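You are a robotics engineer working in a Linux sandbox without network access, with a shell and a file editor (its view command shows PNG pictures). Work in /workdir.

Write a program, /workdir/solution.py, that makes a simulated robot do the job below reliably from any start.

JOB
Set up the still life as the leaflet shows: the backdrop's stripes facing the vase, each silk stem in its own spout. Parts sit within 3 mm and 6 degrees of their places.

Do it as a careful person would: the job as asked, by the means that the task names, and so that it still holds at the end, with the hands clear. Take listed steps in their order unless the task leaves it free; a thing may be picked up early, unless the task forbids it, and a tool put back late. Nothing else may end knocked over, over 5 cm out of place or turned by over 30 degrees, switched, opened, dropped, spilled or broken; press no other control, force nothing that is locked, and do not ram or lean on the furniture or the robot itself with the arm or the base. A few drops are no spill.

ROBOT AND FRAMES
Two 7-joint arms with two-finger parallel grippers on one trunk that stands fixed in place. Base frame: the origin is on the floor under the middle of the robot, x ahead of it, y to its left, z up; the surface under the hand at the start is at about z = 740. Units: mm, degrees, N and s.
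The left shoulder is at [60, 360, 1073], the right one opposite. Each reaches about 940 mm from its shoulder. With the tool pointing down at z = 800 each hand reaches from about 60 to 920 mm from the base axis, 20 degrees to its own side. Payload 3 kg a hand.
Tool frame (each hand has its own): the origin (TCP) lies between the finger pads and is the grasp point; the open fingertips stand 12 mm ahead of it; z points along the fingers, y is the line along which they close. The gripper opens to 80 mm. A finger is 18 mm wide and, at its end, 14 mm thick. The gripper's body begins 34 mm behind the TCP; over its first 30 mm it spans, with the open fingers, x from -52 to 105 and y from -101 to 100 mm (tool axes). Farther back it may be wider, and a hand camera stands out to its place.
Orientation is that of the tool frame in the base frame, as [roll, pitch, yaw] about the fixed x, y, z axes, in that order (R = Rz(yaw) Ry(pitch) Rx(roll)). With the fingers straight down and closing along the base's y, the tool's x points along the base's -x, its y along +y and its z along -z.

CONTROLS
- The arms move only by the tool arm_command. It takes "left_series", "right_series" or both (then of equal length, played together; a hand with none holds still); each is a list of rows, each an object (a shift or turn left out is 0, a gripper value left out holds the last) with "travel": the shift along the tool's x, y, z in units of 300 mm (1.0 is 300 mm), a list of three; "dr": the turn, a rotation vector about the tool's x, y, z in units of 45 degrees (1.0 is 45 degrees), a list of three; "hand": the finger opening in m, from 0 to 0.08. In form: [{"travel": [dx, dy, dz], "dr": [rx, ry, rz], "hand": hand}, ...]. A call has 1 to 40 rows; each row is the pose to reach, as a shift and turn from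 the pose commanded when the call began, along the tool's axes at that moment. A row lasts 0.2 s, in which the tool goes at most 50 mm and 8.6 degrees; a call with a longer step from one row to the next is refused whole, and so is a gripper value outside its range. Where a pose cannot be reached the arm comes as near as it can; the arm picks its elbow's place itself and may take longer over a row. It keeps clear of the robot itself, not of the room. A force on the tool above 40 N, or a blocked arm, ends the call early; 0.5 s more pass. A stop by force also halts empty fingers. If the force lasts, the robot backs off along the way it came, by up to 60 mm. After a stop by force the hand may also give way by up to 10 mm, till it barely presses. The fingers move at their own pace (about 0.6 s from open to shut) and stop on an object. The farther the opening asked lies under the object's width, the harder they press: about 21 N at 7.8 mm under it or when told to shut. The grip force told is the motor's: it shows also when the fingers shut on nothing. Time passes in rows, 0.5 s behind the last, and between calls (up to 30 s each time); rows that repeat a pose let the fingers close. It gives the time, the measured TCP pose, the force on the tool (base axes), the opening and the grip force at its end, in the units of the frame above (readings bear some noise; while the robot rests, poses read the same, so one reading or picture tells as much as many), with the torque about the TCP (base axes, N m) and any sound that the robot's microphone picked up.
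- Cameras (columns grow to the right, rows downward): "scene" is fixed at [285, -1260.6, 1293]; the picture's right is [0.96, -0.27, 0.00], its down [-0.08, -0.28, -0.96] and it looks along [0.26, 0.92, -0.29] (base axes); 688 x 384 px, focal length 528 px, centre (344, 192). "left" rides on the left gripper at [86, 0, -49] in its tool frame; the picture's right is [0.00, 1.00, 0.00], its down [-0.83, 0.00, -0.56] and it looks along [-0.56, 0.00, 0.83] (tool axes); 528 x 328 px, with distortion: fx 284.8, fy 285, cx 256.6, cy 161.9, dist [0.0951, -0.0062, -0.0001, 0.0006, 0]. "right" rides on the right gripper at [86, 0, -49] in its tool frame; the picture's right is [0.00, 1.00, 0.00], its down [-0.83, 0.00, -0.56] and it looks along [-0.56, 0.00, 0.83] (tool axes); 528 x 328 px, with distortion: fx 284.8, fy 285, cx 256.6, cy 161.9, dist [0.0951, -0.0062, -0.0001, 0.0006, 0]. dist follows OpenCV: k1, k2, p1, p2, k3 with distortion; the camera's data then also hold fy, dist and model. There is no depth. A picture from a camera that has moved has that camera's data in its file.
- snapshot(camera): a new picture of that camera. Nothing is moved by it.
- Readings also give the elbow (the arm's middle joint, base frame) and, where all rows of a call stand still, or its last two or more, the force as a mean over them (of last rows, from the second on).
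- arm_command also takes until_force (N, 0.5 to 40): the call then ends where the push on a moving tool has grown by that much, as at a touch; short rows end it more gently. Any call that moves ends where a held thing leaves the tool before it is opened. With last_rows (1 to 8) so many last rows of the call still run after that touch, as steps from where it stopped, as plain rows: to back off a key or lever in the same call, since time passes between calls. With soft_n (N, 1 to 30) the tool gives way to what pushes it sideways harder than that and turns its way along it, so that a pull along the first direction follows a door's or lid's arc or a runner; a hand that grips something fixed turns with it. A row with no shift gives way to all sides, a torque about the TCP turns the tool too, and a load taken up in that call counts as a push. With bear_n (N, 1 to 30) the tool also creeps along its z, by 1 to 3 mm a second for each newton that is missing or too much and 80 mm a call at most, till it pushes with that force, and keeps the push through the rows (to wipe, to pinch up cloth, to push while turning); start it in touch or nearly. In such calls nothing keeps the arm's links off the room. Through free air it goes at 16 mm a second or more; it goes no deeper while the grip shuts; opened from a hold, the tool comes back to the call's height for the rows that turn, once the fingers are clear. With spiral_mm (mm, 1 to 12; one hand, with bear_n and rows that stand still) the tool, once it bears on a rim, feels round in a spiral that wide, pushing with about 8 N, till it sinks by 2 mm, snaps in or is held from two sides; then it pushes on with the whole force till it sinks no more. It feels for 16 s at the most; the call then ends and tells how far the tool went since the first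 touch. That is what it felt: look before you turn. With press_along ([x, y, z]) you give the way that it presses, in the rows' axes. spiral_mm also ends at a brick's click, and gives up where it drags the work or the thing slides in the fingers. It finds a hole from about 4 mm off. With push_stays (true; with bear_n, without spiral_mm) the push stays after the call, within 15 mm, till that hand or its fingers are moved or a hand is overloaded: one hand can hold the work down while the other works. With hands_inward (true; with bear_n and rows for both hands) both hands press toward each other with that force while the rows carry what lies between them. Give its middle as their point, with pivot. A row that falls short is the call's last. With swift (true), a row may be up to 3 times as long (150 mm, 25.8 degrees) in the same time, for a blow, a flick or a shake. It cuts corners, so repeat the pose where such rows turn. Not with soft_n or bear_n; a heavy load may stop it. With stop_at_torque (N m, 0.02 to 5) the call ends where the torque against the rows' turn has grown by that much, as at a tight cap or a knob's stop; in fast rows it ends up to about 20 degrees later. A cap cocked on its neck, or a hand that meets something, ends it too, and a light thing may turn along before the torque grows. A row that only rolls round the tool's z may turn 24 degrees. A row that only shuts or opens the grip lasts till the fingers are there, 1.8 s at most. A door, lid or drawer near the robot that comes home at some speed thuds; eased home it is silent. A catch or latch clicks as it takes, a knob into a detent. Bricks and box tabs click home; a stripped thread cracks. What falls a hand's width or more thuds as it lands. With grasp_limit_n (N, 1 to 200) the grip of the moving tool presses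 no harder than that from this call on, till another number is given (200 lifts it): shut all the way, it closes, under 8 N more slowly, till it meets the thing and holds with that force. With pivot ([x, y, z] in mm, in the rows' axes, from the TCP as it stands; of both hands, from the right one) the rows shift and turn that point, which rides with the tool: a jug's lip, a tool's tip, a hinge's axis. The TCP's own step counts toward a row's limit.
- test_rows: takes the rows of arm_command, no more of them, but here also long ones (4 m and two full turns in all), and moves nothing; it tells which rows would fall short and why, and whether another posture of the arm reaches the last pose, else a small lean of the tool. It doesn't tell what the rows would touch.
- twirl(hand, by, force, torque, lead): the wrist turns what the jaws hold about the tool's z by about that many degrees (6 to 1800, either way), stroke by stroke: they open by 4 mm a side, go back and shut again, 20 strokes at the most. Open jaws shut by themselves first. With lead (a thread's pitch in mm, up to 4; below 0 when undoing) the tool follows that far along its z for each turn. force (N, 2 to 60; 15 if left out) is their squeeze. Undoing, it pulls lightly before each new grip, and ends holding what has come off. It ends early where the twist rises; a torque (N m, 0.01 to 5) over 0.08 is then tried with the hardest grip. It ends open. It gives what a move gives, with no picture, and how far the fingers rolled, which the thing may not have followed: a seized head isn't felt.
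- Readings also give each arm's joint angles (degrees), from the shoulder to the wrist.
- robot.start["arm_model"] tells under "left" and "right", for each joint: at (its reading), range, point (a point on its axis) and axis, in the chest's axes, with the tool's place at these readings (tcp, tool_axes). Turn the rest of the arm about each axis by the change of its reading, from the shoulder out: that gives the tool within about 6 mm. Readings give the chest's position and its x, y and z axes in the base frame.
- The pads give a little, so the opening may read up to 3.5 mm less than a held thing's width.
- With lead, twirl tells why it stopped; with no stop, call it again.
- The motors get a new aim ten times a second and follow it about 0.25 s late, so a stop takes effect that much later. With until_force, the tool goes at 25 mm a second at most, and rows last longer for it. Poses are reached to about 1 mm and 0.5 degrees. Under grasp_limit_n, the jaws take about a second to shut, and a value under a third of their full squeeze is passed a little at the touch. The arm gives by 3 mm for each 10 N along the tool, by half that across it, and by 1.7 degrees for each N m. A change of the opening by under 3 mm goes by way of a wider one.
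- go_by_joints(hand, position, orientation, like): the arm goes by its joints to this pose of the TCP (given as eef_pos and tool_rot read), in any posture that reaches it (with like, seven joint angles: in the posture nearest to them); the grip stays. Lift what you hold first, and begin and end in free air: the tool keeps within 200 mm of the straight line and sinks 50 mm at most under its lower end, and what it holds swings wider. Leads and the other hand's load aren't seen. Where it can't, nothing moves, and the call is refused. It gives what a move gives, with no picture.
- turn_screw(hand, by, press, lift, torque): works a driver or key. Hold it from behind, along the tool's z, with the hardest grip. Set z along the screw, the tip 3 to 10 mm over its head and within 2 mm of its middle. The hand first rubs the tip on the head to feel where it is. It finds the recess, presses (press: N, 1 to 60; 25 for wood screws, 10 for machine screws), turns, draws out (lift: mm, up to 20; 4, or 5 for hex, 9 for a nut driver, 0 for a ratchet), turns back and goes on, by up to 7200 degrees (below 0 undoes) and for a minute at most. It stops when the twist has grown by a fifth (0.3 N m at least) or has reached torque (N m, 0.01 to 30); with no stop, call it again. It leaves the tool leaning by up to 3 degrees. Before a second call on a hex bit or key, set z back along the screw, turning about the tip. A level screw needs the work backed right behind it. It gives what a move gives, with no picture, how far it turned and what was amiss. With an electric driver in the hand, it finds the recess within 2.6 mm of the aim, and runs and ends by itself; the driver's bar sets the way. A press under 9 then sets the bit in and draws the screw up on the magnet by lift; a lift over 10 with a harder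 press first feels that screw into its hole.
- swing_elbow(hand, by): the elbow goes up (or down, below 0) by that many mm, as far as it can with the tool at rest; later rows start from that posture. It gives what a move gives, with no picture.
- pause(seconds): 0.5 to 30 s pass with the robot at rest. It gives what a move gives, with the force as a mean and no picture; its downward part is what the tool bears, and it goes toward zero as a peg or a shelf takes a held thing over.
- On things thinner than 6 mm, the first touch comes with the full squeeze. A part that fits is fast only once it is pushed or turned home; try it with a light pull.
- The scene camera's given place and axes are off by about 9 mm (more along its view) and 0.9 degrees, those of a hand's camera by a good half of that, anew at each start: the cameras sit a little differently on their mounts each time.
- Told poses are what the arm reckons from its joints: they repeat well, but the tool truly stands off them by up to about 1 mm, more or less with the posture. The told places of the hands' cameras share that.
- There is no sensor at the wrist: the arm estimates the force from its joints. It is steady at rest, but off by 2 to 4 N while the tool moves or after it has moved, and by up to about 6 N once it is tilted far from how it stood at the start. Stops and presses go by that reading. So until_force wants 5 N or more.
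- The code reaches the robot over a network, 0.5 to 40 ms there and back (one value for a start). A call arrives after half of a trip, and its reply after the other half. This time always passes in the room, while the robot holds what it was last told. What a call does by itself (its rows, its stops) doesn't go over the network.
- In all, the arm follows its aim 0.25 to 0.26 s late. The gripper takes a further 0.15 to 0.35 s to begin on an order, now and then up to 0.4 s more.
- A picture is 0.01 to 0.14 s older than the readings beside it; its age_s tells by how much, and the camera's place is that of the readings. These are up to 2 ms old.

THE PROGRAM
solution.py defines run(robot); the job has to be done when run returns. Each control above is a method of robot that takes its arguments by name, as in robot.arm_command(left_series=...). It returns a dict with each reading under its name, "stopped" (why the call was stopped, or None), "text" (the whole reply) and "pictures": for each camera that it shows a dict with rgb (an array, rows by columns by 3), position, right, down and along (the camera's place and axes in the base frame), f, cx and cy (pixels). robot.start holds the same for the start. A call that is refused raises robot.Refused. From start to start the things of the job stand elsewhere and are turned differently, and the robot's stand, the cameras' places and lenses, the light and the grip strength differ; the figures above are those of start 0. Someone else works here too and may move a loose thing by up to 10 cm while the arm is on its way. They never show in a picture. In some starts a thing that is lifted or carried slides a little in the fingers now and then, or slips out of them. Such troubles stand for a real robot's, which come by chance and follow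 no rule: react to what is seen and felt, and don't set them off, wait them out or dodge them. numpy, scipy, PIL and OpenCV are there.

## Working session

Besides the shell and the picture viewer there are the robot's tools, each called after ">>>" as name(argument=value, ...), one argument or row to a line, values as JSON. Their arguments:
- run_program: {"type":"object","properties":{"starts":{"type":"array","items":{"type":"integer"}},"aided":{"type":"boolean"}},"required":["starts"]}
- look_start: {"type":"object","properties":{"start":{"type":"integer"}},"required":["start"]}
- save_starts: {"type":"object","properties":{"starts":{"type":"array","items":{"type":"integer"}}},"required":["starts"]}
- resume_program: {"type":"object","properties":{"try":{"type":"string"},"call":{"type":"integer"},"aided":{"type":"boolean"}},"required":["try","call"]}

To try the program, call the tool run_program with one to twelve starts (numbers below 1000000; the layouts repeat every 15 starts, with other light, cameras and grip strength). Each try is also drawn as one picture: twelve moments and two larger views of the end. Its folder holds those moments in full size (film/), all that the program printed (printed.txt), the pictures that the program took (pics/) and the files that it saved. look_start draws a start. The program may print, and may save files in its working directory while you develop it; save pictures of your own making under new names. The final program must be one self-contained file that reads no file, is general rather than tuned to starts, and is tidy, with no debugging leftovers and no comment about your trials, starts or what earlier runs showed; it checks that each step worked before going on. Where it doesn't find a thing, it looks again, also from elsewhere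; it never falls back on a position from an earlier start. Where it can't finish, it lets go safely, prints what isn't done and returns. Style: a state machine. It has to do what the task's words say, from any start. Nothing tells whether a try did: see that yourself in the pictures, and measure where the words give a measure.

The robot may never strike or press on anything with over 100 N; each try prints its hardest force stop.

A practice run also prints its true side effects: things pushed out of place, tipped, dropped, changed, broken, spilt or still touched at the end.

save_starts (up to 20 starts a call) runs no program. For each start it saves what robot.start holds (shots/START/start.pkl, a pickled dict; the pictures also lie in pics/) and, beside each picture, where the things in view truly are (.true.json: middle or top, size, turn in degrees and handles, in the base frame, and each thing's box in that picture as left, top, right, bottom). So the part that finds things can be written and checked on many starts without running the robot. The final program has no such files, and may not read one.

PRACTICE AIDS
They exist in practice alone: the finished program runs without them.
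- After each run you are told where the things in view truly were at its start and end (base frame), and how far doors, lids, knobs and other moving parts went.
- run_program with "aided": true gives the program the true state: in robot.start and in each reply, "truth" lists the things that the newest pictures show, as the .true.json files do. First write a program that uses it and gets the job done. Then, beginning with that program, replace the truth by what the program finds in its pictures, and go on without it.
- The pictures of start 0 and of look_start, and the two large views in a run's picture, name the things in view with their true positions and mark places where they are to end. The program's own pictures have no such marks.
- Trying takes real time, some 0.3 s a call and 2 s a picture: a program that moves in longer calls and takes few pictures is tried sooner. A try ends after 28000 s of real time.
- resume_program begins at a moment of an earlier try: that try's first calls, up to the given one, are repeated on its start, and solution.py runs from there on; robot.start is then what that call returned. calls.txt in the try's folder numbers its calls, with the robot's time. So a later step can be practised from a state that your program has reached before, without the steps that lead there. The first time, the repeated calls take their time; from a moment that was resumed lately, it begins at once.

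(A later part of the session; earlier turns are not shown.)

```bash
cd /workdir/dev; cat src/h_job.py
```

```text
# ---------------------------------------------------------------- the job

class Job(Planner):
    """The state machine. Each state is a method that does one step, checks it and returns the next state."""

    MOST_MOVES, MOST_SEARCHES, MOST_ENTRIES, MOST_TROUBLES = 20, 9, 3, 40
    # From what misfit on a part is reported: a solid one, and a stem with the play of its spout.
    ROUGH = ((3, 6), (5, 10))

    def __init__(self, robot):
        super().__init__(robot)
        self.robot = robot
        self.calibrated, self.reviewed, self.in_doubt, self.amiss = [], False, False, None
        self.move, self.holding, self.way_back = None, False, []
        self.views, self.hints = [], []
        self.moves = self.searches = self.troubles = self.entries = 0

    def run(self):
        state = self.survey
        while state:
            try:
                state = state()
            except (Trouble, self.robot.Refused) as why:
                print(f"{state.__name__}: {why}")
                self.troubles += 1
                state = self.recover if self.troubles < self.MOST_TROUBLES else self.finish

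    # ------------------------------------------------ finding and choosing

    def survey(self):
        if self.stage is None:
            self.find_stage()
        for arm in self.arms.values():
            if arm.name not in self.calibrated:
                self.views += self.calibrate(arm)
                self.calibrated.append(arm.name)
        return self.search

    def search(self):
        """Looks for the parts whose places are unknown: where there is a hint of one, else all over the table."""
        missing = [name for name in PARTS if name not in self.places]
        self.searches += 1
        if self.hints:
            spot = self.hints.pop(0)
            self.views += self.look_round(self.nearest_arm(spot), spot[None], 300, count=3)
            self.identify(missing, self.views)
        else:
            self.searching = True
            views = self.overview(20 * (self.searches > 1))
            self.views = self.views[-20:] + views
            self.identify(missing, self.views)
            if any(name not in self.places for name in STEMS):
                self.hints = green_spots(views, self.stage, self.places)
        return self.choose

    def choose(self):
        """Takes the leaflet's next step, or what has to be done to make way for it."""
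        missing = [name for name in PARTS if name not in self.places]
        if missing and self.searches < self.MOST_SEARCHES:
            return self.search
        self.searching, self.views, self.hints, self.move = False, [], [], None
        name = next((name for name in PARTS if not self.is_seated(name)), None)
        self.moves += 1
        if name in missing or self.moves > self.MOST_MOVES or name is None and self.reviewed:
            return self.finish
        if name is None or self.in_doubt:
            return self.review
        self.move = self.next_move(name)
        return self.inspect_part if self.move else self.reconsider

    def reconsider(self):
        """There seems to be no way to take the next part, so it is measured anew, from other sides."""
        name = next(name for name in PARTS if not self.is_seated(name))
        print(f"no way is found to take the {name}")
        self.eyes, self.shunned = [], self.shunned + self.eyes
        self.leeway[name] *= 1.3 if (self.misfit(name) < 6 * np.array(PARTS[name].tolerance)).all() else 1
        return self.choose if self.inspect(name, self.nearest_arm(self.places[name][:3, 3])) else self.lose(name)

    def inspect_part(self):
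        """Measures the part from close by and plans again for the place found."""
        name, arm = self.move.name, self.move.arm
        self.views = self.inspect(name, arm)
        if not self.views:
            return self.lose(name)
        if self.is_seated(name) and name != self.amiss:
            return self.choose
        move = self.plan(name, self.move.to_seat, [arm], self.move.spots)
        if move is None or self.move.to_seat and any(self.plan(other, False) for other in self.in_the_way(name)):
            return self.choose
        self.move = move
        return self.fetch

    def lose(self, name, hint=None):
        """Forgets where a part is, and begins to search round that place."""
        print(f"the {name} is not where it should be")
        for arm in self.arms.values():
            self.park(arm)
        T = self.places.pop(name, None)
        spot = hint if T is None else apply(T, PARTS[name].middle)
        self.move, self.amiss, self.views, self.searches, self.searching = None, None, [], 0, True
        self.hints = [np.r_[spot[:2], STAGE_HEIGHT + 10]]
        self.in_doubt |= name == "lid" and self.is_seated("vase")
        return self.search

    # ------------------------------------------------ taking and carrying

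    def fetch(self):
        """Brings the hand before the part and has a last look at it."""
        move, arm = self.move, self.move.arm
        self.park(self.other(arm))
        arm.grip(move.grip.opening, move.grip.force)
        self.travel(arm, move.posture, move.pick_path(move.start)[0])
        view, shape = self.clear_of_stems([self.look(arm)], move.name)[0], self.shape_of(move.name)
        told = view.T
        seen = refit(move.part, move.start, self.views + [view], 1.5, shape)
        met = [] if seen is None else edges_met(shape or move.part.shape, seen, view)
        if sum(met) < 5 + 0.25 * len(met):
            return self.lose(move.name)
        seen = told @ inv(view.T) @ seen
        if isinstance(move.part, Leaf):
            seen = min((seen @ twin for twin in move.part.twins), key=lambda T: gap(T, move.start)[1])
        move.start = self.places[move.name] = seen
        return self.grasp

    def travel(self, arm, posture, T):
        """Goes to a pose; a load stays low and over the board."""
        bounds = apply(self.stage, [(-150, -330, 0), (120, 330, 230)]) if self.holding else None
        route = arm.route(posture, self.space(arm), bounds)
        if route is None:
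            raise Trouble(f"the {arm.name} arm finds no free way")
        arm.travel(route, T)

    def grasp(self):
        move, arm, grip = self.move, self.move.arm, self.move.grip
        at = move.pick_path(move.start)[2]
        self.tried[move.name].append(at)
        self.reviewed = False
        shifts = np.linspace(-2, 2, 9)
        outside = self.space(without=move.name).hand_room([at @ pose(s * Y) for s in shifts], finger_balls(grip.opening))
        aside = pose(shifts[np.argmax(np.minimum(outside, 3.3 - abs(shifts)) - 0.1 * abs(shifts))] * Y)
        _, ready, at, lifted = (T @ aside for T in move.pick_path(move.start))
        self.way_back = [ready]
        arm.slide(ready, ready @ pose(15 * Z), speed=80, hold=2)
        if arm.slide(arm.aiming_at(at), speed=25, hold=2, until_force=7):
            if gap(arm.T, at)[0] > 3:
                raise Trouble(f"the hand meets something on its way to the {move.name}")
            arm.slide(arm.T @ pose(-0.8 * Z), speed=10)
        if not grip.width[0] < arm.grip(grip.squeeze) < grip.width[1]:
            raise Trouble(f"the fingers read {arm.opening} mm on the {move.name}")
        move.hold = inv(move.part.gripped(self.places.pop(move.name))) @ arm.T @ inv(aside)
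        self.holding, self.entries = True, 0
        arm.load = move.part.balls_at(inv(move.hold))
        move.taken_at, move.reckoned, self.way_back = at, move.hold, [lifted]
        if move.to_seat and move.part.has_play:
            seat = self.nearest_seat(move.held)
            if gap(seat, move.held)[0] < 6 and self.has_room(seat):
                move.goal = seat
                return self.leave
        self.carry_along(lifted, speed=50)
        move.lifted_posture, self.way_back = arm.q, []
        return self.examine

    def still_held(self):
        return self.move.grip.width[0] < self.move.arm.opening < self.move.grip.width[1]

    def check_grip(self):
        if not self.still_held():
            raise Trouble(f"the {self.move.name} has slipped out")

    def carry_along(self, *poses, **options):
        stopped = self.move.arm.slide(*poses, **options)
        if stopped or not self.still_held():
            raise Trouble(f"the {self.move.name} does not come along: {stopped}")

    def examine(self):
        """Short of its seat, the hand's own camera looks whether a flower has turned or slid in the fingers."""
        move, arm, part = self.move, self.move.arm, self.move.part
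        self.park(self.other(arm))
        if not (move.to_seat and isinstance(part, Flower) and self.aim_at_goal(move)):
            return self.carry
        arrival = move.place_path(move.goal)[0]
        for short in (arrival @ pose(-back * Z) for back in (130, 100, 70)):
            postures = arm.trace(move.posture, [arrival, short])
            if postures is not None and arm.room(postures[-1:], self.space(arm), arm.hand)[0] > 10:
                self.travel(arm, postures[-1], short)
                break
        view = self.look(arm)
        self.check_grip()
        found = []
        for by in (0, 15):
            T = refit(part, arm.T @ pose(R=turn(Y, by)) @ inv(move.hold), [view])
            met = [] if T is None else edges_met(part.shape, T, view)
            found.append((np.mean(met) - by / 100 if sum(met) > 17 else 0, T))
        share, T = max(found, key=lambda option: option[0])
        if share > 0.45:
            move.hold = inv(T) @ arm.T
            arm.load = part.balls_at(inv(move.hold))
        else:
            print(f"the {move.name} has turned in the fingers")
            move.to_seat, move.lift = False, 130 * Z
            arm.load = np.concatenate([part.balls_at(pose(R=turn(Y, by)) @ inv(move.hold)) for by in (0, 25, 50, 75)])
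        return self.carry

    def carry(self):
        move, arm = self.move, self.move.arm
        self.park(self.other(arm))
        move.to_seat = move.to_seat and self.aim_at_goal(move)
        if not move.to_seat and not self.aim_at_goal(move):
            move.goal, move.posture = move.taken_at @ inv(move.hold), move.lifted_posture
        self.travel(arm, move.posture, move.place_path(move.goal)[0])
        self.check_grip()
        return self.align if move.to_seat else self.lay_down

    def lay_down(self):
        move, arm = self.move, self.move.arm
        arrival, over, at, _ = move.place_path(move.goal)
        self.way_back = [arrival]
        if arm.slide(over, at, speed=25, hold=2, until_force=6):
            arm.slide(shifted(arm.T, 0.7 * Z), speed=10)
        return self.leave_aside

    def leave_aside(self):
        name, arm = self.move.name, self.move.arm
        self.release()
        self.places[name] = PARTS[name].settled(self.places[name])
        return self.choose if self.inspect(name, arm) else self.lose(name)

    def release(self):
        move, arm = self.move, self.move.arm
        self.places[move.name], self.holding, arm.load = move.held, False, NOTHING
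        self.way_back = [arm.T @ pose(-50 * Z)]
        for opening in arm.opening + np.sign(move.grip.opening - arm.opening) * np.array(move.part.easing):
            arm.grip(opening)
        arm.grip(move.grip.opening)
        if arm.slide(*self.way_back, speed=50):
            raise Trouble(f"the hand does not come clear of the {move.name}")
        self.way_back = []

    # ------------------------------------------------ seating

    def agree(self, name, views, loose=0.0):
        """Corrects the views so that all show the stage, or for a stem the lid, at one place; returns those that do."""
        base, shape, T = ("lid", PARTS["lid"].shape, self.base_of(name)) if name in STEMS else ("stage", STAGE, self.stage)
        loose, views = loose * (name in STEMS), self.clear_of_stems(views, name)
        close = [view for view in views if norm(view.eye - T[:3, 3]) < 110]
        if close:
            fit(shape, T, close, np.zeros(6), (24, 16, 10), wobble=1.5)
        T, _ = fit(shape, T, views, (loose, loose, 0, 0, 0, loose), wobble=1.2)
        met = [edges_met(shape, T, view) for view in views]
        views = [view for view, m in zip(views, met) if m.sum() > (min(max(5, 0.4 * len(m)), 35) if view in close else 35)]
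        if not views:
            raise Trouble(f"the {base} is not to be seen at its place")
        if loose:
            self.places[base] = T
        return views

    def measure_hold(self, views):
        move = self.move
        T = refit(move.part, move.held, views, 3, wobble=0)
        if T is None or len(views) < 2:
            raise Trouble(f"the {move.name} is not to be made out in the hand")
        T = min((T @ twin for twin in move.part.twins), key=lambda T: gap(T, move.held)[1])
        move.hold = inv(move.part.believed(T, move.arm.T @ inv(move.reckoned))) @ move.arm.T
        move.arm.load = move.part.balls_at(inv(move.hold))
        move.goal = self.nearest_seat(move.goal)

    def nearest_seat(self, T):
        seats = self.goals(self.move.name, True)[0]
        if not len(seats):
            raise Trouble(f"the {self.move.part.base} has left its place")
        return min(seats, key=lambda seat: gap(seat, T)[1])

    def has_room(self, T):
        """Whether the hand fits in with the part at T."""
        return np.isfinite(crowding(self.space(), (T @ self.move.hold)[None], self.move.grip)[0])

    def align(self):
        """The other hand's camera watches from two sides while the part is brought in line over its seat."""
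        move, arm, watcher = self.move, self.move.arm, self.other(self.move.arm)
        path = move.place_path(move.goal)
        postures = arm.trace(arm.q, [arm.T, *path])
        sweep = np.concatenate([arm.body(q) for q in ([arm.q] if postures is None else postures)])
        arm.settle()
        first = self.watch_seat(watcher, move.name, move.goal, Space(self.space().blocks, sweep))
        own = self.look(arm)
        first = self.agree(move.name, first + [own], 1.0)
        if len(first) < 2:
            first = self.clear_of_stems([own], move.name) + first
        self.measure_hold(first)
        first_tool = arm.T
        if not self.has_room(move.goal):
            move.to_seat = False
            return self.carry
        self.way_back = [path[0]]
        for _ in range(4):
            self.carry_along(arm.aiming_at(move.place_path(move.goal)[1]), speed=20, hold=3, until_force=7)
            carried = [view.carried(arm.T @ inv(first_tool)) for view in first]
            self.measure_hold(self.agree(move.name, [self.look(watcher), self.look(arm)]) + carried[:1])
            distance, turned = gap(move.held, move.goal @ move.part.entry[0])
            if distance < 1.6 and turned < 1.5:
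                return self.insert
        raise Trouble(f"the {move.name} does not come in line")

    def insert(self):
        """Leads the part in step by step; where it catches, it is drawn back and tried a little to the side."""
        move, arm, part = self.move, self.move.arm, self.move.part
        self.way_back = [move.goal @ part.entry[0] @ move.hold] + self.way_back
        for start, end in zip(part.entry, part.entry[1:]):
            goal = move.goal
            for nudge in [None, *part.nudges]:
                move.goal = goal if nudge is None else goal @ pose(nudge)
                before, after = (arm.aiming_at(move.goal @ step @ move.hold) for step in (start, end))
                if nudge is not None:
                    self.carry_along(before, speed=15, hold=2)
                stopped = arm.slide(before, after, speed=9, hold=2, until_force=part.push)
                self.check_grip()
                if not stopped or end is part.entry[-1] and gap(arm.T, after)[0] < part.slack:
                    break
            else:
                raise Trouble(f"the {move.name} does not go in")
        move.goal = move.held
        return self.leave

    def leave(self):
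        """Brings the part, which is in its seat, to the pose in which it will stay, and lets go."""
        move, arm = self.move, self.move.arm
        arm.slide(arm.aiming_at(move.part.resting(move.goal) @ move.hold), speed=12, hold=2, until_force=move.part.push)
        self.release()
        return self.check

    def verify(self, name, views):
        """Measures a part in its seat, with more pictures while there is doubt; tells whether it is to be seen there."""
        part, seen = PARTS[name], False
        for arm in [None, *self.arms.values()]:
            if arm:
                self.park(self.other(arm))
                views = views + self.watch_seat(arm, name, self.places[name])
            T = refit(part, self.places[name], self.agree(name, views), 2, part.sunk_shape, 0.7 * part.is_leaf)
            if T is not None:
                self.places[name], seen = T, True
                if self.is_seated(name):
                    break
        self.amiss = None if self.is_seated(name) else name
        return seen

    def check(self):
        """Looks whether the part has stayed in its seat."""
        move = self.move
        views = [self.look(move.arm)]
        self.park(move.arm)
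        if not self.verify(move.name, views + self.watch_seat(self.other(move.arm), move.name, move.goal)):
            return self.lose(move.name)
        if self.is_seated(move.name):
            self.moves = self.searches = 0
            self.eyes, self.shunned = [], []
            self.leeway[move.name] = max(1.1 * self.leeway[move.name], move.part.drift)
        else:
            self.leeway[move.name] *= 1.12 if move.name in STEMS else 1.06
        return self.choose

    def review(self):
        """A look at the whole from either side; what has left its seat is taken up again."""
        self.in_doubt, views = False, []
        for arm in self.arms.values():
            self.park(self.other(arm))
            views += self.watch(arm, apply(self.stage, lattice((-22, -70, 70), (-22, 70, 210), 70)), 270, 15, 70)
        for name in itertools.takewhile(self.is_seated, PARTS):
            if name == "vase" and self.is_seated("lid"):
                continue
            if not self.verify(name, views):
                return self.lose(name)
            if not self.is_seated(name):
                return self.choose
        self.reviewed = True
        return self.choose

    # ------------------------------------------------ when something has gone wrong, and the end

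    def recover(self):
        """Draws back, and goes on from what the fingers and the pictures tell."""
        if len(self.calibrated) < 2:
            return self.survey
        move, way_back, self.way_back = self.move, self.way_back, []
        self.eyes, self.shunned = [], self.shunned + self.eyes
        if move is None:
            return self.choose
        arm = move.arm
        arm.wait(1.5)
        lost = self.holding and not self.still_held()
        if lost:
            self.holding, arm.load = False, NOTHING
        if way_back and not self.holding:
            arm.grip(move.grip.opening)
        if way_back:
            arm.slide(*way_back, speed=30)
        if lost:
            return self.lose(move.name, apply(move.held, move.part.middle))
        if self.holding:
            self.entries += 1
            if move.to_seat and self.entries >= self.MOST_ENTRIES:
                self.failures[move.name, arm.name] += 1
                move.to_seat, self.in_doubt = False, True
            return self.examine if self.entries < 8 else self.finish
        return self.choose

    def let_go(self):
        """Lowers the part till it rests on something, and leaves it there."""
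        arm = self.move.arm
        for _ in range(4):
            if arm.slide(shifted(arm.aim, -100 * Z), speed=25, until_force=6):
                break
        self.release()

    def finish(self):
        for arm in self.arms.values():
            try:
                if self.holding:
                    self.let_go()
                self.park(arm)
            except (Trouble, self.robot.Refused) as why:
                print(why)
        undone = [name for name in PARTS if self.stage is None or not self.is_seated(name)]
        rough = [name for name in PARTS if name not in undone and (self.misfit(name) > self.ROUGH[name in STEMS]).any()]
        for words, names in (("Not in place: ", undone), ("Only roughly in place: ", rough)):
            if names:
                print(words + ", ".join(names))
        if not undone + rough:
            print("The still life is set up.")


def run(robot):
    Job(robot).run()
```

```bash
cd /workdir/dev; cat src/g_plan.py; cat src/a_head.py
```

```text
# ---------------------------------------------------------------- planning a part's way

class Move:
    """A part's way in one hand: the hold, the part's poses at either end and the arm's posture to begin with."""

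    def __init__(self, name, arm, grip, hold, lift, to_seat):
        self.name, self.part, self.arm, self.grip, self.hold = name, PARTS[name], arm, grip, hold
        self.lift, self.to_seat = lift, to_seat
        self.start = self.goal = self.posture = self.cost = None
        self.spots = []
        self.taken_at = self.reckoned = self.lifted_posture = None

    def pick_path(self, start):
        """The tool's poses: looking, ready, at the part, lifted."""
        at = self.part.gripped(start) @ self.hold
        ready = at @ pose(-50 * Z)
        return [shifted(ready, start[:3, :3] @ self.part.peek), ready, at, shifted(at, self.lift)]

    def place_path(self, goal):
        """The tool's poses: arrival, over the place, at the place, drawn back."""
        at = goal @ self.hold
        if self.to_seat:
            over = goal @ self.part.entry[0] @ self.hold
            return [shifted(over, self.part.hover * goal[:3, 2]), over, at, at @ pose(-50 * Z)]
        return [shifted(at, self.lift), shifted(at, self.lift / 4), at, at @ pose(-50 * Z)]

    @property
    def held(self):
        """Where the part is while it is in the hand."""
        return self.arm.T @ inv(self.hold)


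def crowding(space, poses, grip):
    """A cost for each tool pose: how close the hand comes to things there and on its way in; infinite if it hits."""
    space, cost = space.around(poses[:, :3, 3], 260), np.zeros(len(poses))
    checks = [(0, PALM[::9], 4, 0, 0), (0, finger_balls(np.mean(grip.width)), -0.7, 0, 7)]
    for back in (0, 20, 45):
        checks += [(back, finger_balls(grip.opening), -0.7, 4, 7), (back, PALM, 4, 22, 1.5)]
    for back, hand, least, plenty, weight in checks:
        free = np.isfinite(cost)
        room = space.hand_room(poses[free] @ pose(-back * Z), hand)
        cost[free] += np.where(room < least, np.inf, weight * (np.maximum(0, plenty - room) + 4 * np.maximum(0, 1 - room))
                               / (1 + back / 10))
    return cost


class Planner(Bench):
    """Chooses what to move next, with which hand and which hold."""

    def __init__(self, robot):
        super().__init__(robot)
        self.tried = {name: [] for name in PARTS}
        self.failures = {(name, hand): 0 for name in PARTS for hand in HANDS}

    def lift_of(self, name):
        """Out of a hole or slot along the part, else straight up."""
        return 55 * (PARTS[name].gripped(self.places[name])[:3, 2] if self.is_sunk(name) else Z)

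    def goals(self, name, to_seat, spots=()):
        """The poses that a part may be brought to, and their costs. spots: some that are known to be free."""
        spots = [(T, 0) for T in [self.seat_of(name)] if T is not None] if to_seat else [*spots, *self.free_spots(name)]
        twins = np.array(ROLLS if name in STEMS and not to_seat else PARTS[name].twins)
        return np.reshape([T @ twins for T, _ in spots], (-1, 4, 4)), np.repeat([cost for _, cost in spots], len(twins))

    def free_spots(self, name):
        """Poses in which a part can lie on the board with room round it, each with a cost."""
        part = PARTS[name]
        if part.rest is None:
            return []
        centre = apply(part.rest, part.middle) * [1, 1, 0]
        poses = spread_out(self.stage, (-170, -330, BOARD_LEVEL), (60, 330, BOARD_LEVEL), 25, range(0, 360, 45))
        poses = poses @ shifted(part.rest, -centre)
        points = part.balls[::3, :3] @ poses[:, :3, :3].transpose(0, 2, 1) + poses[:, None, :3, 3]
        on_board = apply(inv(self.stage), points)[..., :2]
        edge = np.minimum(on_board - BOARD[0][:2], BOARD[1][:2] - on_board).min((1, 2))
        things = [block(self.stage, *box) for box in ON_TABLE[1:]] + [block(self.stage, (30, -170, 0), (200, 170, 250))]
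        things += [b for other, T in self.places.items() if other != name for b in PARTS[other].blocks(T)]
        room = Space(things).hand_room(poses, part.balls[::3])
        side = on_board[..., 1].mean(1)
        costs = np.maximum(0, 45 - room) + np.maximum(0, 50 - edge) + 0.015 * np.maximum(0, -side * part.seat[1, 3])
        scores = np.where((room > 12) & (edge > 20), 300 - costs + self.random.uniform(0, 3, len(costs)), 0)
        spots = [T for half in (side > 0, side < 0) for T in peaks(poses, scores * half, 10, 45)]
        return [(T, costs[np.argmin(abs(poses - T).sum((1, 2)))]) for T in spots]

    @staticmethod
    def reach(arm, paths, costs, space, near, tries=2):
        """The best of some paths that the arm can follow, as (cost, index, first posture)."""
        found, barred = [], []
        for k in np.argsort(costs):
            if not np.isfinite(costs[k]) or len(found) >= tries or len(barred) >= 3 * tries:
                break
            path = paths(k)
            if not any(np.less(gap(path[2], T), (20, 14)).all() for T in barred):
                way = arm.posture(path, space, near, key=2)
                if way:
                    found.append((costs[k] + way[1], k, way[0][0]))
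                else:
                    barred.append(path[2])
        return min(found, default=None)

    @staticmethod
    def tool_costs(poses, grip, arm, space):
        """For tool poses: near the end of the reach, pointing upward, or among things."""
        wrists, spare = arm.chain.wrists(poses)
        possible = (poses[:, 2, 2] < 0.4) & (spare > 4)
        costs = np.where(possible, 2 * np.maximum(0, 20 - spare) + 60 * np.maximum(0, poses[:, 2, 2] + 0.2), np.inf)
        if possible.any():
            costs[possible] += crowding(space, poses[possible], grip)
            costs[possible] += 3 * np.maximum(0, 72 - space.distance(wrists[possible]))
        return costs

    def placing_costs(self, move, goals, space):
        poses = goals[0] @ move.hold
        return self.tool_costs(poses, move.grip, move.arm, space) + 25 * abs(poses[:, 1, 2]) + goals[1]

    @staticmethod
    def crossing(move, goals):
        """The cost of coming to a seat on or from the other arm's side, where that one has to watch."""
        side = 1 if move.arm.name == "left" else -1
        inward = side * (goals[0] @ move.hold)[:, 1, 2]
        return np.where(inward > 0.5, np.inf, 250 * np.maximum(0, inward - 0.15) + 3 * max(0, -side * move.part.seat[1, 3]))

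    def moves_with(self, arm, grip, name, to_seat, goals, space):
        """A few good ways to take a part to one of the goals with this arm and grip."""
        starts, lift = self.places[name] @ np.array(PARTS[name].twins), self.lift_of(name)
        poses = (np.array([PARTS[name].gripped(T) for T in starts]) @ grip.holds[:, None]).reshape(-1, 4, 4)
        costs = np.repeat(grip.costs, len(starts)) + self.tool_costs(poses, grip, arm, space)
        costs += 25 * (poses[:, 2, 2] + 1) * (len(starts) > 2)
        for tool in self.tried[name]:
            costs += 40 * (norm(poses[:, :3, 3] - tool[:3, 3]) < 6) * (norm(poses[:, :3, 2] - tool[:3, 2]) < 0.2)
        costs, options, moves = costs.reshape(len(grip.holds), -1), [], []
        for k in np.argsort(costs.min(1)):
            if not np.isfinite(costs[k].min()) or len(options) >= 50:
                break
            move = Move(name, arm, grip, grip.holds[k], lift, to_seat)
            ends = self.placing_costs(move, goals, space)
            if to_seat:
                ends += self.crossing(move, goals) + 60 * self.failures[name, arm.name]
            if np.isfinite(ends.min()):
                options.append((costs[k].min() + ends.min(), k, move, ends))
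        for _, k, move, ends in sorted(options):
            pick = self.reach(arm, lambda j: move.pick_path(starts[j]), costs[k], space, arm.home)
            place = pick and self.reach(arm, lambda j: move.place_path(goals[0][j]), ends, space, pick[2])
            if place:
                move.start, move.posture, move.goal = starts[pick[1]], pick[2], goals[0][place[1]]
                move.cost, move.spots = pick[0] + place[0], [] if to_seat else [(move.goal, goals[1][place[1]])]
                moves.append(move)
            if len(moves) >= 5:
                break
        return moves

    def plan(self, name, to_seat, arms=None, spots=()):
        """The best way to take a part to its seat or to a free spot, or None."""
        goals, space, moves = self.goals(name, to_seat, spots), self.space(without=name), []
        for grip in PARTS[name].grips[:1 if to_seat else None]:
            if len(goals[0]) and not any(move.cost < 130 for move in moves):
                for arm in arms or self.arms.values():
                    moves += self.moves_with(arm, grip, name, to_seat, goals, space)
        return min(moves, key=lambda move: move.cost, default=None)

    @contextlib.contextmanager
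    def supposing(self, places):
        kept, self.places = self.places, places
        try:
            yield
        finally:
            self.places = kept

    def aim_at_goal(self, move):
        """Chooses the goal for a part that is in the hand, and the posture there; tells whether there is one."""
        goals, space = self.goals(move.name, move.to_seat, move.spots), self.space()
        if not len(goals[0]):
            return False
        costs = self.placing_costs(move, goals, space)
        if move.to_seat:
            costs += np.minimum(self.crossing(move, goals), 200)
        place = self.reach(move.arm, lambda j: move.place_path(goals[0][j]), costs, space, move.arm.q, 6)
        if place:
            move.goal, move.posture = goals[0][place[1]], place[2]
        return bool(place)

    def in_the_way(self, name):
        """The loose parts that have to be put aside before this one is moved."""
        part, T, seat = PARTS[name], self.places[name], self.seat_of(name)
        rise = unit(self.lift_of(name))
        swept = Space([b for by in range(9, 70, 3) for b in part.blocks(shifted(T, by * rise))])
        landing = Space([b for by in range(0, 70, 10) for b in part.blocks(seat @ pose(by * Z))])
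        for other in PARTS:
            if other == name or other not in self.places or self.is_seated(other):
                continue
            spheres = PARTS[other].balls_at(self.places[other])
            near = [(space.distance(spheres[:, :3]) - spheres[:, 3]).min() for space in (swept, landing)]
            x, y, _ = apply(inv(self.stage), spheres[:, :3]).T
            if near[0] < (8 if name == "backdrop" else -0.5) or near[1] < 12:
                yield other
            elif name == "backdrop" and near[1] < 200 and x.max() > 40:
                if x.mean() > 58 and abs(y.mean()) < 190 or self.effort(other, seat) > self.effort(other, T) + 60:
                    yield other

    def effort(self, name, backdrop):
        """How hard it would be to put a part aside with the backdrop at this pose."""
        with self.supposing({**self.places, "backdrop": backdrop}):
            move = self.plan(name, False)
        return move.cost if move else np.inf

    def hindering(self, name):
        """The loose parts that the arm would meet if it took this one as though it lay alone, the nearest first."""
        fixed = {other: T for other, T in self.places.items() if other == name or self.is_seated(other)}
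        with self.supposing(fixed):
            move = self.plan(name, True) or self.plan(name, False)
        if not move:
            return []
        hand = hand_balls(move.grip.opening, move.part.balls_at(inv(move.hold)))
        body = np.concatenate([move.arm.body(q, hand) for q in move.arm.trace(move.posture, move.pick_path(move.start))])
        room = {other: (Space(PARTS[other].blocks(T)).distance(body[:, :3]) - body[:, 3]).min()
                for other, T in self.places.items() if other not in fixed}
        return sorted((other for other in room if room[other] < 30), key=room.get)

    def next_move(self, name):
        """First what lies in the way; then the part itself, by way of a free spot if no hold suits both ends."""
        def options():
            yield from (self.plan(other, False) for other in self.in_the_way(name))
            yield self.plan(name, True) or self.plan(name, False)
            yield from (self.plan(other, False) for other in self.hindering(name))

        return next(filter(None, options()), None)
"""Sets up the still life in the leaflet's order: backdrop, vase, lid, rose, daisy, poppy, sprig, fern.

Units are mm, degrees and N. A pose is a 4 x 4 matrix in the base frame.
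"""
import contextlib
import copy
import itertools

import cv2
import numpy as np
from scipy.ndimage import map_coordinates
from scipy.spatial.distance import cdist
from scipy.spatial.transform import Rotation

X, Y, Z = np.eye(3)
HANDS = ("left", "right")


class Trouble(Exception):
    """A step did not work out."""


class Barred(Trouble):
    """The robot would not make a move."""


# ---------------------------------------------------------------- geometry

def norm(v):
    return np.linalg.norm(v, axis=-1)


def unit(v):
    v = np.asarray(v, float)
    return v / np.maximum(norm(v), 1e-9)[..., None]


def turn(axis, deg):
    """Rotation matrices about one unit axis, for an angle or an array of angles."""
    x, y, z = axis
    k = np.array([[0, -z, y], [z, 0, -x], [-y, x, 0.0]])
    a = np.radians(deg)[..., None, None] if np.ndim(deg) else np.radians(deg)
    return np.eye(3) + np.sin(a) * k + (1 - np.cos(a)) * (k @ k)


def from_rotvec(v):
    return Rotation.from_rotvec(v, degrees=True).as_matrix()


def rotvec(R):
    return Rotation.from_matrix(R[:3, :3]).as_rotvec(degrees=True)


def pose(p=(0, 0, 0), R=np.eye(3)):
    T = np.eye(4)
    T[:3, :3], T[:3, 3] = R, p
    return T


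def inv(T):
    return np.linalg.inv(T)


def apply(T, points):
    return np.asarray(points, float) @ T[:3, :3].T + T[:3, 3]


def shifted(T, by):
    return pose(T[:3, 3] + by, T[:3, :3])


def axes(z, x):
    """The rotation with this z axis and its x axis as near to x as can be."""
    z = unit(z)
    x = unit(x - z * np.dot(x, z))
    return np.c_[x, np.cross(z, x), z]


def angle(a, b):
    return np.degrees(np.arccos(np.clip(np.sum(unit(a) * unit(b), -1), -1, 1)))


def gap(A, B):
    """Distance and angle between two poses."""
    return norm(A[:3, 3] - B[:3, 3]), norm(rotvec(A[:3, :3].T @ B[:3, :3]))


def between(A, B, s):
    return pose(A[:3, 3] + s * (B[:3, 3] - A[:3, 3]), A[:3, :3] @ from_rotvec(s * rotvec(inv(A) @ B)))


def line(a, b, step):
    a, b = np.asarray(a, float), np.asarray(b, float)
    return np.linspace(a, b, max(2, int(np.ceil(norm(b - a) / step)) + 1))


def oval(rx, ry, z, n=32):
    a = np.linspace(0, 2 * np.pi, n, endpoint=False)
    return np.c_[rx * np.cos(a), ry * np.sin(a), np.full(n, float(z))]


def corners(low, high):
    return np.array(list(itertools.product(*zip(low, high))), float)


def lattice(low, high, step):
    spans = [np.linspace(a, b, int(np.ceil((b - a) / step)) + 1) for a, b in zip(low, high)]
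    return np.stack(np.meshgrid(*spans, indexing="ij"), -1).reshape(-1, len(spans))
```

```bash
cd /workdir/dev; cat src/d_parts.py
```

```text
# ---------------------------------------------------------------- the parts

# The stage's frame: the middle of its top, x toward the slot, y to the left, z up.
STAGE_HEIGHT = 768.0
BOARD_LEVEL, TABLE_LEVEL, RAIL_TOP = -16.0, -28.0, 22.0
STEM_RADIUS, SPOUT_DEPTH = 2.2, 29.0
RING = pose((-22, 0, 0))
SLOT = pose((58, 0, 0))
HOLDER = pose((-50, 335.5, BOARD_LEVEL), turn(Z, 90) @ turn(Y, 2))
RACK_HOLES = np.array([(x, 225, -12) for x in (70, 10, -50, -110, -170)], float)
BOARD = ((-220, -380, -30), (120, 380, BOARD_LEVEL))
PLINTH = ((-75, -140, -20), (75, 140, 0))
ON_TABLE = [BOARD, PLINTH, ((50, -136, 0), (67, 136, RAIL_TOP)), ((-46, -40, 0), (2, 40, 5)),
            ((-200, 200, -20), (100, 250, 24)), ((-188, 326, -20), (88, 346, 8))]
ROOM = [((-262, -502, -100), (450, 1600, TABLE_LEVEL)), ((-390, 503, -100), (450, 1600, TABLE_LEVEL)),
        ((-120, 700, -30), (450, 1600, 70)), ((200, 750, -30), (450, 1600, 260)), ((445, -2000, -800), (900, 2000, 1500))]
LEAFLET_LEAN = pose(R=turn(Y, 36))
ROBOT_BASE = block(np.eye(4), (-400, -560, 0), (240, 560, 745))
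HALF_TURN = pose(R=turn(Z, 180))
ROLLS = [pose(R=turn(Z, roll)) for roll in range(0, 360, 6)]

# The lid's frame: the middle of its plug's underside, y along the row. A spout's: its mouth, z outward.
SPOUTS = {name: pose((0, side * y, z), turn(X, -side * lean)) for name, side, y, z, lean in (
    ("rose", 1, 0, 46.1, 0), ("daisy", 1, 23.5, 44.8, 18), ("poppy", -1, 23.5, 44.8, 18),
    ("sprig", -1, 44.2, 40.8, 36), ("fern", 1, 44.2, 40.8, 36))}


def stage_shape():
    lines = []
    for side, k in itertools.product((1, -1), range(-5, 6)):
        t = np.arange(-20, 20) * 0.17 + 0.08
        p = np.c_[45.8 + 45.5 * t, 9.9 + 44.95 * (k + side * t), 0 * t]
        plain = (abs(p[:, 0] + 14) < 56) & (abs(p[:, 1]) < 135) & (norm((p - RING[:3, 3]) / [36, 54, 1]) > 1)
        lines += [p[i:i + 2] for i in np.nonzero(plain[1:] & plain[:-1])[0]]
    return Shape([corners((-75, -140, BOARD_LEVEL), (75, 140, 0)), corners((50, -135.5, 0), (66.3, 135.5, RAIL_TOP))],
                 "white", [(curve(*lines), "dark", 1, Z),
                           (curve(line((58, -125, 21), (58, 125, 21), 6)), "dark", 4, Z),
                           (curve(loop(apply(RING, oval(24.5, 40.6, 2.6, 48)))), "dark", 6, Z)], step=6)


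STAGE = stage_shape()
LEAFLET = Shape([apply(LEAFLET_LEAN, corners((0, -210, 0), (0.5, 210, 328)))], "white", step=8)


class Grip:
    """A family of holds, each a tool pose in a part's frame with a cost, less those that come too near some blocks.

    The fingers come and go at opening; they are told squeeze, press with force at most, and have to read within width.
    """

    def __init__(self, holds, opening, width, squeeze=0, force=FULL_FORCE, blocks=None, hand=None):
        self.opening, self.width, self.squeeze, self.force = opening, width, squeeze, force
        self.holds, self.costs = (np.array(x, float) for x in zip(*holds))
        if blocks:
            room = Space(blocks).hand_room(self.holds, hand_balls(opening) if hand is None else hand)
            self.holds, self.costs = self.holds[room > 1.5], (self.costs + 2 * np.maximum(0, 6 - room))[room > 1.5]


class Part:
    """A loose part, all in its own frame.

    shape, probes: its looks. boxes: its bulk, as (low, high, rounding). twins: turns that leave it alike.
    grips: the first takes it to its seat; the others serve only to put it aside.
    base, seat: what it belongs on, and where. entry: the poses that lead into the seat, with at most push newtons;
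    it counts as entered within slack of the last. nudges: the shifts to try where it catches on the way.
    easing: the steps by which the fingers let go. tolerance: the distance and angle within which it is left in its seat;
    drift: how many times as much it may show later on.
    foot: the points to be watched meanwhile, best from this distance and elevation. rest: how it is laid down.
    has_play: it can be set straight in its seat. sunk_shape: its looks with the lower end in a hole, if they differ.
    """

    twins, rest, peek, push, slack = [np.eye(4), HALF_TURN], pose(1.5 * Z), np.zeros(3), 7, 2.5
    sunk_shape, ends, has_play, is_leaf = None, None, False, False
    hover, tolerance, drift, easing = 25, (2.5, 3.5), 1.4, (3.2,)
    nudges = [0.9 * way for way in (X, -X, Y, -Y)]

    def __init__(self, height):
        self.middle = height / 2 * Z
        self.balls = np.concatenate([balls(lattice(low, high, max(1.2 * r, 4 if low[:2] == high[:2] else 18)), r)
                                     for low, high, r in self.boxes])

    def blocks(self, T=np.eye(4)):
        return [block(T, *box) for box in self.boxes]

    def balls_at(self, T):
        return np.c_[apply(T, self.balls[:, :3]), self.balls[:, 3]]

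    def sharpened(self, T, views, loose):
        """A pose that fits the whole shape, made more exact by the clearest edges."""
        return T

    def gripped(self, T):
        """The pose that the closing fingers give it."""
        return T

    def believed(self, seen, reckoned):
        """Where it is in the hand, from what the pictures show and what the hold lets one expect."""
        return seen

    def resting(self, T):
        """The pose in which to let go of it, once it is pushed home at T."""
        return T

    def settled(self, T):
        """How it comes to lie when it is let go at T over the board."""
        return T

    def misfit(self, T, seat):
        """How far and by how many degrees it is off a seat."""
        return min((gap(T @ twin, seat) for twin in self.twins), key=lambda off: off[1])


class Backdrop(Part):
    """Its frame: the middle of its lower edge, with the stripes facing -x.

    It enters the slot corner first. The slot has play, so it has to be left balanced on its edge.
    """

    base, seat, twins, rest, peek = "stage", SLOT, [np.eye(4)], None, -45 * X
    boxes, hover, easing, has_play = [((0, -128, 2), (0, 128, 248), 2)], 40, (3.2, 6.5), True
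    foot, watching, tolerance, drift = lattice((-4, -125, 30), (-4, 125, 130), 125), (300, 25, 60), (1.15, 2.0), 1.9
    nudges = [by * X for by in (-0.8, 0.8, -1.6, 1.6)] + [1.5 * Y, -1.5 * Y]
    entry = [pose((back, 130 - inward, height), turn(X, -tilt)) @ pose(-130 * Y) for back, inward, height, tilt in (
        (0, 3, 29, 2), (0, 3, 15, 2), (0, -0.7, 15, 2), (0, -0.7, 14, 0), (0, 0, 8, 0), (0, 0, -1.5, 0))]

    def __init__(self):
        self.shape, self.sunk_shape = self.face(0), self.face(RAIL_TOP + 2)
        self.ends = [(lattice((-2, -124, low), (-2, 124, low + 2), 62), "daisy", weight)
                     for low, weight in ((1, 1), (-3, -1), (247, 1), (251, -1))]
        self.probes = [(lattice((-2, -124, 50), (-2, 124, 236), 62), "daisy", 1.6),
                       (lattice((-2, -93, 50), (-2, 93, 236), 62), "daisy", -1)]
        super().__init__(250)
        ways = [*itertools.product((0, 30, 60, 90), (0, 15, 25, 35), (0,)), (110, 35, 50), (110, 50, 50)]
        holds = [(pose((0, y, z), turn(X, -lean) @ axes(-Z, side * Y)), 0.4 * y + 1.5 * (z - 228) + 0.3 * lean + extra)
                 for (y, lean, extra), z, side in itertools.product(ways, (228, 234), (1, -1))]
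        self.grips = [Grip(holds, 44, (1.2, 4.5), blocks=self.blocks(pose(2 * Z)), hand=PALM)]

    @staticmethod
    def face(low):
        """The edges of the card and of its stripes, from this height on."""
        rim = [(-1.5, -130, low), (-1.5, -130, 250), (-1.5, 130, 250), (-1.5, 130, low)] + [(-1.5, -130, 0)] * (low == 0)
        edges = [line(a, b, 8) for a, b in zip(rim, rim[1:])]
        for y, side in itertools.product((-92.7, -30.9, 30.9, 92.7), (1, -1)):
            edges.append(line((-1.5, y + 10.7 * side, low + 4), (-1.5, y + 10.7 * side, 246), 12)[::side])
        return Shape([], "", [(curve(*edges), "yellow", 0, -X)])

    def gripped(self, T):
        """Where it leans in a slot, they set it upright."""
        return pose(T[:3, 3], axes(Z, T[:3, 0])) if angle(T[:3, 2], Z) < 5 else T

    def believed(self, seen, reckoned):
        """Across the card, the fingers tell as much as the pictures."""
        return seen @ pose(0.6 * apply(inv(seen) @ reckoned, 228 * Z) * X)

    def misfit(self, T, seat):
        """The slot holds its foot, so its lean tells best how far its middle is off."""
        off = inv(seat) @ T
        return max(norm(off[:3, 3] * [0.4, 0.5, 1]), abs(off[0, :3] @ self.middle)), gap(T, seat)[1]


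class Vase(Part):
    """Its frame: the middle of its foot, y along its length. The fingers hold it from inside."""

    base, seat, entry, push = "stage", RING, [pose(11 * Z), pose(1.2 * Z)], 6
    nudges = [1.6 * way for way in (Y, -Y, X, -X)]
    grips = [Grip([(pose(84 * Z, TOOL_DOWN), 0)], 12, (36, 44.2), squeeze=45)]
    foot, watching = lattice((-15, -35, 15), (-15, 35, 70), 35), (260, 25, 80)
    boxes = [((0, -18, 18), (0, 18, 24), 18), ((0, -28, 40), (0, 28, 60), 27.5), ((-12, -35, 78), (12, 35, 78), 10)]

    def __init__(self):
        rings = [oval(b, a, z) for z, a, b in ((0, 36, 18.5), (4, 36, 18.5), (10, 40.2, 20.2), (20, 47.2, 23.5),
                                               (30, 52.5, 26), (42, 55, 27.5), (55, 53.8, 26.8), (68, 50.6, 25),
                                               (78, 45.3, 22.2), (88, 45.1, 22))]
        self.mouth = Shape([], "", [(curve(loop(oval(17.9, 41.1, 88, 96))), "dark", 0, Z)])
        self.shape = Shape([np.r_[a, b] for a, b in zip(rings, rings[1:])], "blue", self.mouth.marks, step=3)
        self.probes = [(np.r_[oval(18, 44, 40, 10), oval(14, 36, 78, 8)], "glaze", 2), (oval(42, 70, 45, 16), "glaze", -1)]
        super().__init__(88)

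    def sharpened(self, T, views, loose):
        if angle(T[:3, 2], Z) > 5:
            return T
        upright = pose(apply(T, 88 * Z) - 88 * Z, axes(Z, T[:3, 0]))
        return fit(self.mouth, upright, views, (loose, loose, loose / 3, 0, 0, loose), (4, 3, 2, 2))[0]

    def believed(self, seen, reckoned):
        """The fingers centre it more exactly than its glossy outline shows."""
        off = seen[:3, 3] - reckoned[:3, 3]
        return seen if norm(off[:2]) > 4 or angle(seen[:3, 2], reckoned[:3, 2]) > 4 else shifted(reckoned, off[2] * Z)


class Lid(Part):
    """It is held by an outer spout, with the hand's body turned away from the backdrop."""

    base, seat, entry, push = "vase", pose(80.5 * Z), [pose(13 * Z), pose(0.7 * Z)], 6
    foot, watching = lattice((-18, -35, -5), (-18, 35, 35), 35), (220, 15, 80)
    boxes = [((-14, -37, 7), (14, 37, 7), 7), ((0, -26, 20), (0, 26, 30), 6.5), ((0, -42, 36), (0, 42, 39), 7)]

    def __init__(self):
        tubes = [apply(S, np.r_[oval(6.6, 6.6, 0, 16), oval(6.6, 6.6, -35, 16)]) for S in SPOUTS.values()]
        bores = [(curve(loop(apply(S, oval(3, 3, -1.6, 10)))), "dark", 0, S[:3, 2]) for S in SPOUTS.values()]
        self.shape = Shape([np.r_[oval(23.4, 46.5, 7.3), oval(23.4, 46.5, 13.4)]] + tubes, "white", bores, step=2.5)
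        inside, outside = np.r_[oval(15, 36, 13, 10), [apply(S, -8 * Z) for S in SPOUTS.values()]], oval(42, 66, 8, 16)
        self.probes = [(points, colour, sign * weight) for points, sign in ((inside, 1), (outside, -1))
                       for colour, weight in (("china", 0.8), ("pale", 1), ("white", 2))]
        super().__init__(46)
        others = [block(S, -30 * Z, -6.5 * Z, 6.5) for name, S in SPOUTS.items() if name != "fern"] + self.blocks()[:1]
        spare = [(SPOUTS["fern"] @ self.spout_hold(roll, lean), 15 + 0.2 * abs(lean))
                 for roll in range(-60, 61, 15) for lean in range(-80, 81, 20)]
        spare = Grip(spare, 20, (9, 17), blocks=others)
        middle = [(SPOUTS["rose"] @ self.spout_hold(0, lean), 10 + 0.3 * abs(lean)) for lean in range(-40, 41, 20)]
        self.grips = [Grip(self.both_ways([(SPOUTS["fern"] @ self.spout_hold(-45, 30), 0)]), 21, (9, 17)),
                      Grip(self.both_ways([*zip(spare.holds, spare.costs), *middle]), 20, (9, 17))]

    @staticmethod
    def spout_hold(roll, lean):
        R = turn(Z, roll) @ axes(-Z, Y) @ turn(Y, lean)
        return pose(-R @ (-1.5, 0, 1), R)

    @staticmethod
    def both_ways(holds):
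        mirror = np.diag([1.0, -1, 1, 1])
        return [(g @ half, cost) for hold, cost in holds for g in (hold, mirror @ hold @ mirror) for half in Part.twins]


class Stem(Part):
    """A silk stem. Its frame: its tip, z toward its head."""

    base, entry, rest = "lid", [pose((SPOUT_DEPTH + 5) * Z), pose(0.5 * Z)], pose(4 * Z, turn(Y, 81))
    easing, has_play, slack, drift = (), True, 5, 1.25
    foot, watching, tolerance = line((SPOUT_DEPTH - 6) * Z, (SPOUT_DEPTH + 40) * Z, 10), (200, 10, 80), (3.5, 5.5)

    def __init__(self, name, bare, length, head, probes, blades=()):
        self.bare, self.length, self.is_leaf = bare, length, bool(blades)
        self.seat = SPOUTS[name] @ pose(-SPOUT_DEPTH * Z)
        self.shape = Rod(0, bare, True, not blades, blades)
        self.boxes = [((0, 0, 2), (0, 0, bare), STEM_RADIUS), *head]
        self.probes = [(line(4 * Z, (bare - 4) * Z, 5), "stalk", 1), (line(-6 * Z, -14 * Z, 4), "stalk", -0.3), *probes]
        self.ends = [(line(Z, 5 * Z, 1), "stalk", 1), (line(-Z, -5 * Z, 1), "stalk", -1)]
        if not blades:
            self.ends += [(bare * Z - 1.2 * points, colour, weight) for points, colour, weight in self.ends]
        super().__init__(length)
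        self.sunk_shape = Rod(SPOUT_DEPTH + 2, bare, False, not blades, blades)

    @staticmethod
    def holds(heights, rolls, leans, depths, turns=(0,)):
        """Holds from the side, with the stem so deep between the fingertips. Unturned, the camera is toward its tip."""
        for height, roll, lean, depth, turned in itertools.product(heights, rolls, leans, depths, turns):
            R = turn(Z, roll) @ axes(X, -Z) @ turn(Y, lean) @ turn(Z, turned)
            yield pose(height * Z - (12 - depth) * R[:, 2], R), 0.35 * (11 - depth) ** 2

    def stalk_grip(self, holds):
        return Grip(holds, 11, (1.8, 6.5), blocks=self.blocks()[1:])


class Flower(Stem):
    """Where its stalk cannot be reached, it is lifted by the head, gently, since a hard squeeze would eject it."""

    twins = ROLLS

    def __init__(self, name, bare, length, head, probes):
        super().__init__(name, bare, length, [((0, 0, bare + 4), (0, 0, bare + 8), 4.5), head], probes)
        low = self.holds((51, 58, 65, 72), (0,), (0, 10, 20), (3, 4.5, 7, 10))
        anywhere = self.holds(range(bare - 5, 12, -6), (0,), range(-36, 37, 12), (3, 5, 9), (0, 180))
        across_head = self.holds([head[0][2]], (0,), range(-36, 37, 12), (7,), range(0, 360, 20))
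        along_head = self.holds([head[0][2] + 1], (0, 2, 4), (-8, 0, 8), (-6, -4, -2, 1), (80, 90, 100, 260, 270, 280))
        along_head = [shifted(g, side * Y) for (g, _), side in itertools.product(along_head, (-10, -5, 0, 5, 10))]
        self.grips = [
            self.stalk_grip([(g, cost + 0.3 * (g[2, 3] - 50) + 25 * abs(g[2, 2] + 0.2)) for g, cost in low]),
            self.stalk_grip([(g, cost + 0.1 * abs(g[2, 3] - 0.6 * bare) + 15 * abs(g[2, 2])) for g, cost in anywhere]),
            Grip([(g, 80 + 40 * abs(g[2, 1])) for g, _ in across_head], 60, (20, 54), force=6, blocks=self.blocks()[:2]),
            Grip([(g, 80 + 40 * abs(g[2, 0]) + 4 * norm(g[:2, 3] * [1, 0.7])) for g in along_head], 52, (3, 42), force=5,
                 blocks=self.blocks())]

    def misfit(self, T, seat):
        return norm(T[:3, 3] - seat[:3, 3]), angle(T[:3, 2], seat[:3, 2])


def leaflet(foot, across, tip, width):
    """A lens from a height on the stem to a point beside it."""
    foot, tip = foot * Z, across * Y + tip * Z
    side = unit(np.cross(X, tip - foot))
    profile = ((0, 0), (0.12, 0.3), (0.3, 0.8), (0.5, 1), (0.75, 0.72), (1, 0))
    return np.array([foot + t * (tip - foot) + w * width * way for t, w in profile for way in (side, -side, 0.22 * X, -0.22 * X)])


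class Leaf(Stem):
    """Its leaflets spread along y, in pairs and with one at the top."""

    def __init__(self, name, bare, pairs, top, boxes, inside):
        blades = [leaflet(foot, side * across, tip, width) for foot, across, tip, width in pairs for side in (1, -1)]
        blades += [leaflet(*top), np.r_[oval(STEM_RADIUS, STEM_RADIUS, bare - 1, 8), oval(STEM_RADIUS, STEM_RADIUS, top[0], 8)]]
        length = top[2]
        outside = [(13, bare - 20), (13, bare - 10), (12, length + 6), (30, bare + 30)]
        inside, outside = (np.array([(0, side * y, z) for y, z in points for side in (1, -1)]) for points in (inside, outside))
        super().__init__(name, bare, length, [((0, -y, low), (0, y, high), 2.5) for y, low, high in boxes],
                         [(inside, name, 1), (outside, name, -0.7)], blades)
        rolls = [side * roll for side in (1, -1) for roll in range(35, 71, 5)]
        standing = self.holds((55, 60, 64), rolls, (10, 17, 24), (9,), (180,))
        lying = self.holds((54, 60, 66), range(-30, 31, 15), (0, 12, 24), (2, 3, 5, 9))
        self.grips = [self.stalk_grip([*standing, *lying]),
                      self.stalk_grip(self.holds(range(20, 70, 12), range(-75, 90, 15), (-24, 0, 24), (2, 4, 9), (0, 180)))]

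    def sharpened(self, T, views, loose):
        T = fit(Rod(0, self.bare, tip=True), T, views, (1, 1, 1.5, 1, 1, 0), (3, 2, 2))[0]
        lies_flat = abs(T[2, 0]) > 0.96
        return pose(T[:3, 3], axes(T[:3, 2], np.sign(T[2, 0]) * Z)) if lies_flat else T

    def believed(self, seen, reckoned):
        """The fingers keep its roll better than the pictures show it."""
        return pose(seen[:3, 3], axes(seen[:3, 2], reckoned[:3, 0]))

    def settled(self, T):
        return pose(T[:3, 3] - 1.8 * Z, axes(T[:3, 2] * [1, 1, 0], Z)) if abs(T[2, 2]) < 0.3 else T

    def resting(self, T):
        """Sagging as far as the spout lets it, so that it does not roll along a finger."""
        pivot = apply(T, SPOUT_DEPTH / 2 * Z)
        return pose(pivot, turn(unit(np.cross(Z, T[:3, 2])), 3)) @ pose(-pivot) @ T


def bloom(name, bare):
    points = np.r_[line((bare + 12) * Z, (bare + 30) * Z, 5), oval(11, 11, bare + 24, 6)]
    return Flower(name, bare, bare + 35, ((-5.5, -5.5, bare + 22), (5.5, 5.5, bare + 22), 14), [(points, name, 1)])


# In the leaflet's order.
PARTS = {
    "backdrop": Backdrop(),
    "vase": Vase(),
    "lid": Lid(),
    "rose": bloom("rose", 100),
    "daisy": Flower("daisy", 130, 148, ((-14, -14, 143), (14, 14, 143), 6.5),
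                    [(line(133 * Z, 141 * Z, 2), "daisy", 1), (line(136 * Z, 150 * Z, 4), "stalk", -0.3)]),
    "poppy": bloom("poppy", 120),
    "sprig": Leaf("sprig", 80, [(foot, 21.5, foot + 24.4, 8.3) for foot in (79.5, 102.2, 124.9)], (123.6, 0, 155.2, 8),
                  [(21, 83, 152)], [(12, 92), (12, 115), (12, 138), (3, 145)]),
    "fern": Leaf("fern", 82, [(81.6 + 58.8 * t, 24.7 - 25.3 * t + 7.7 * t * t, 94.5 + 55 * t, 3.3) for t in np.linspace(0, 1, 9)],
                 (140.8, 0, 158, 3.1), [(20, 86, 108), (12, 108, 132), (5, 132, 155)],
                 [(7, 87), (13, 90), (9, 102), (7, 118), (3, 138)]),
}
STEMS = list(SPOUTS)
```

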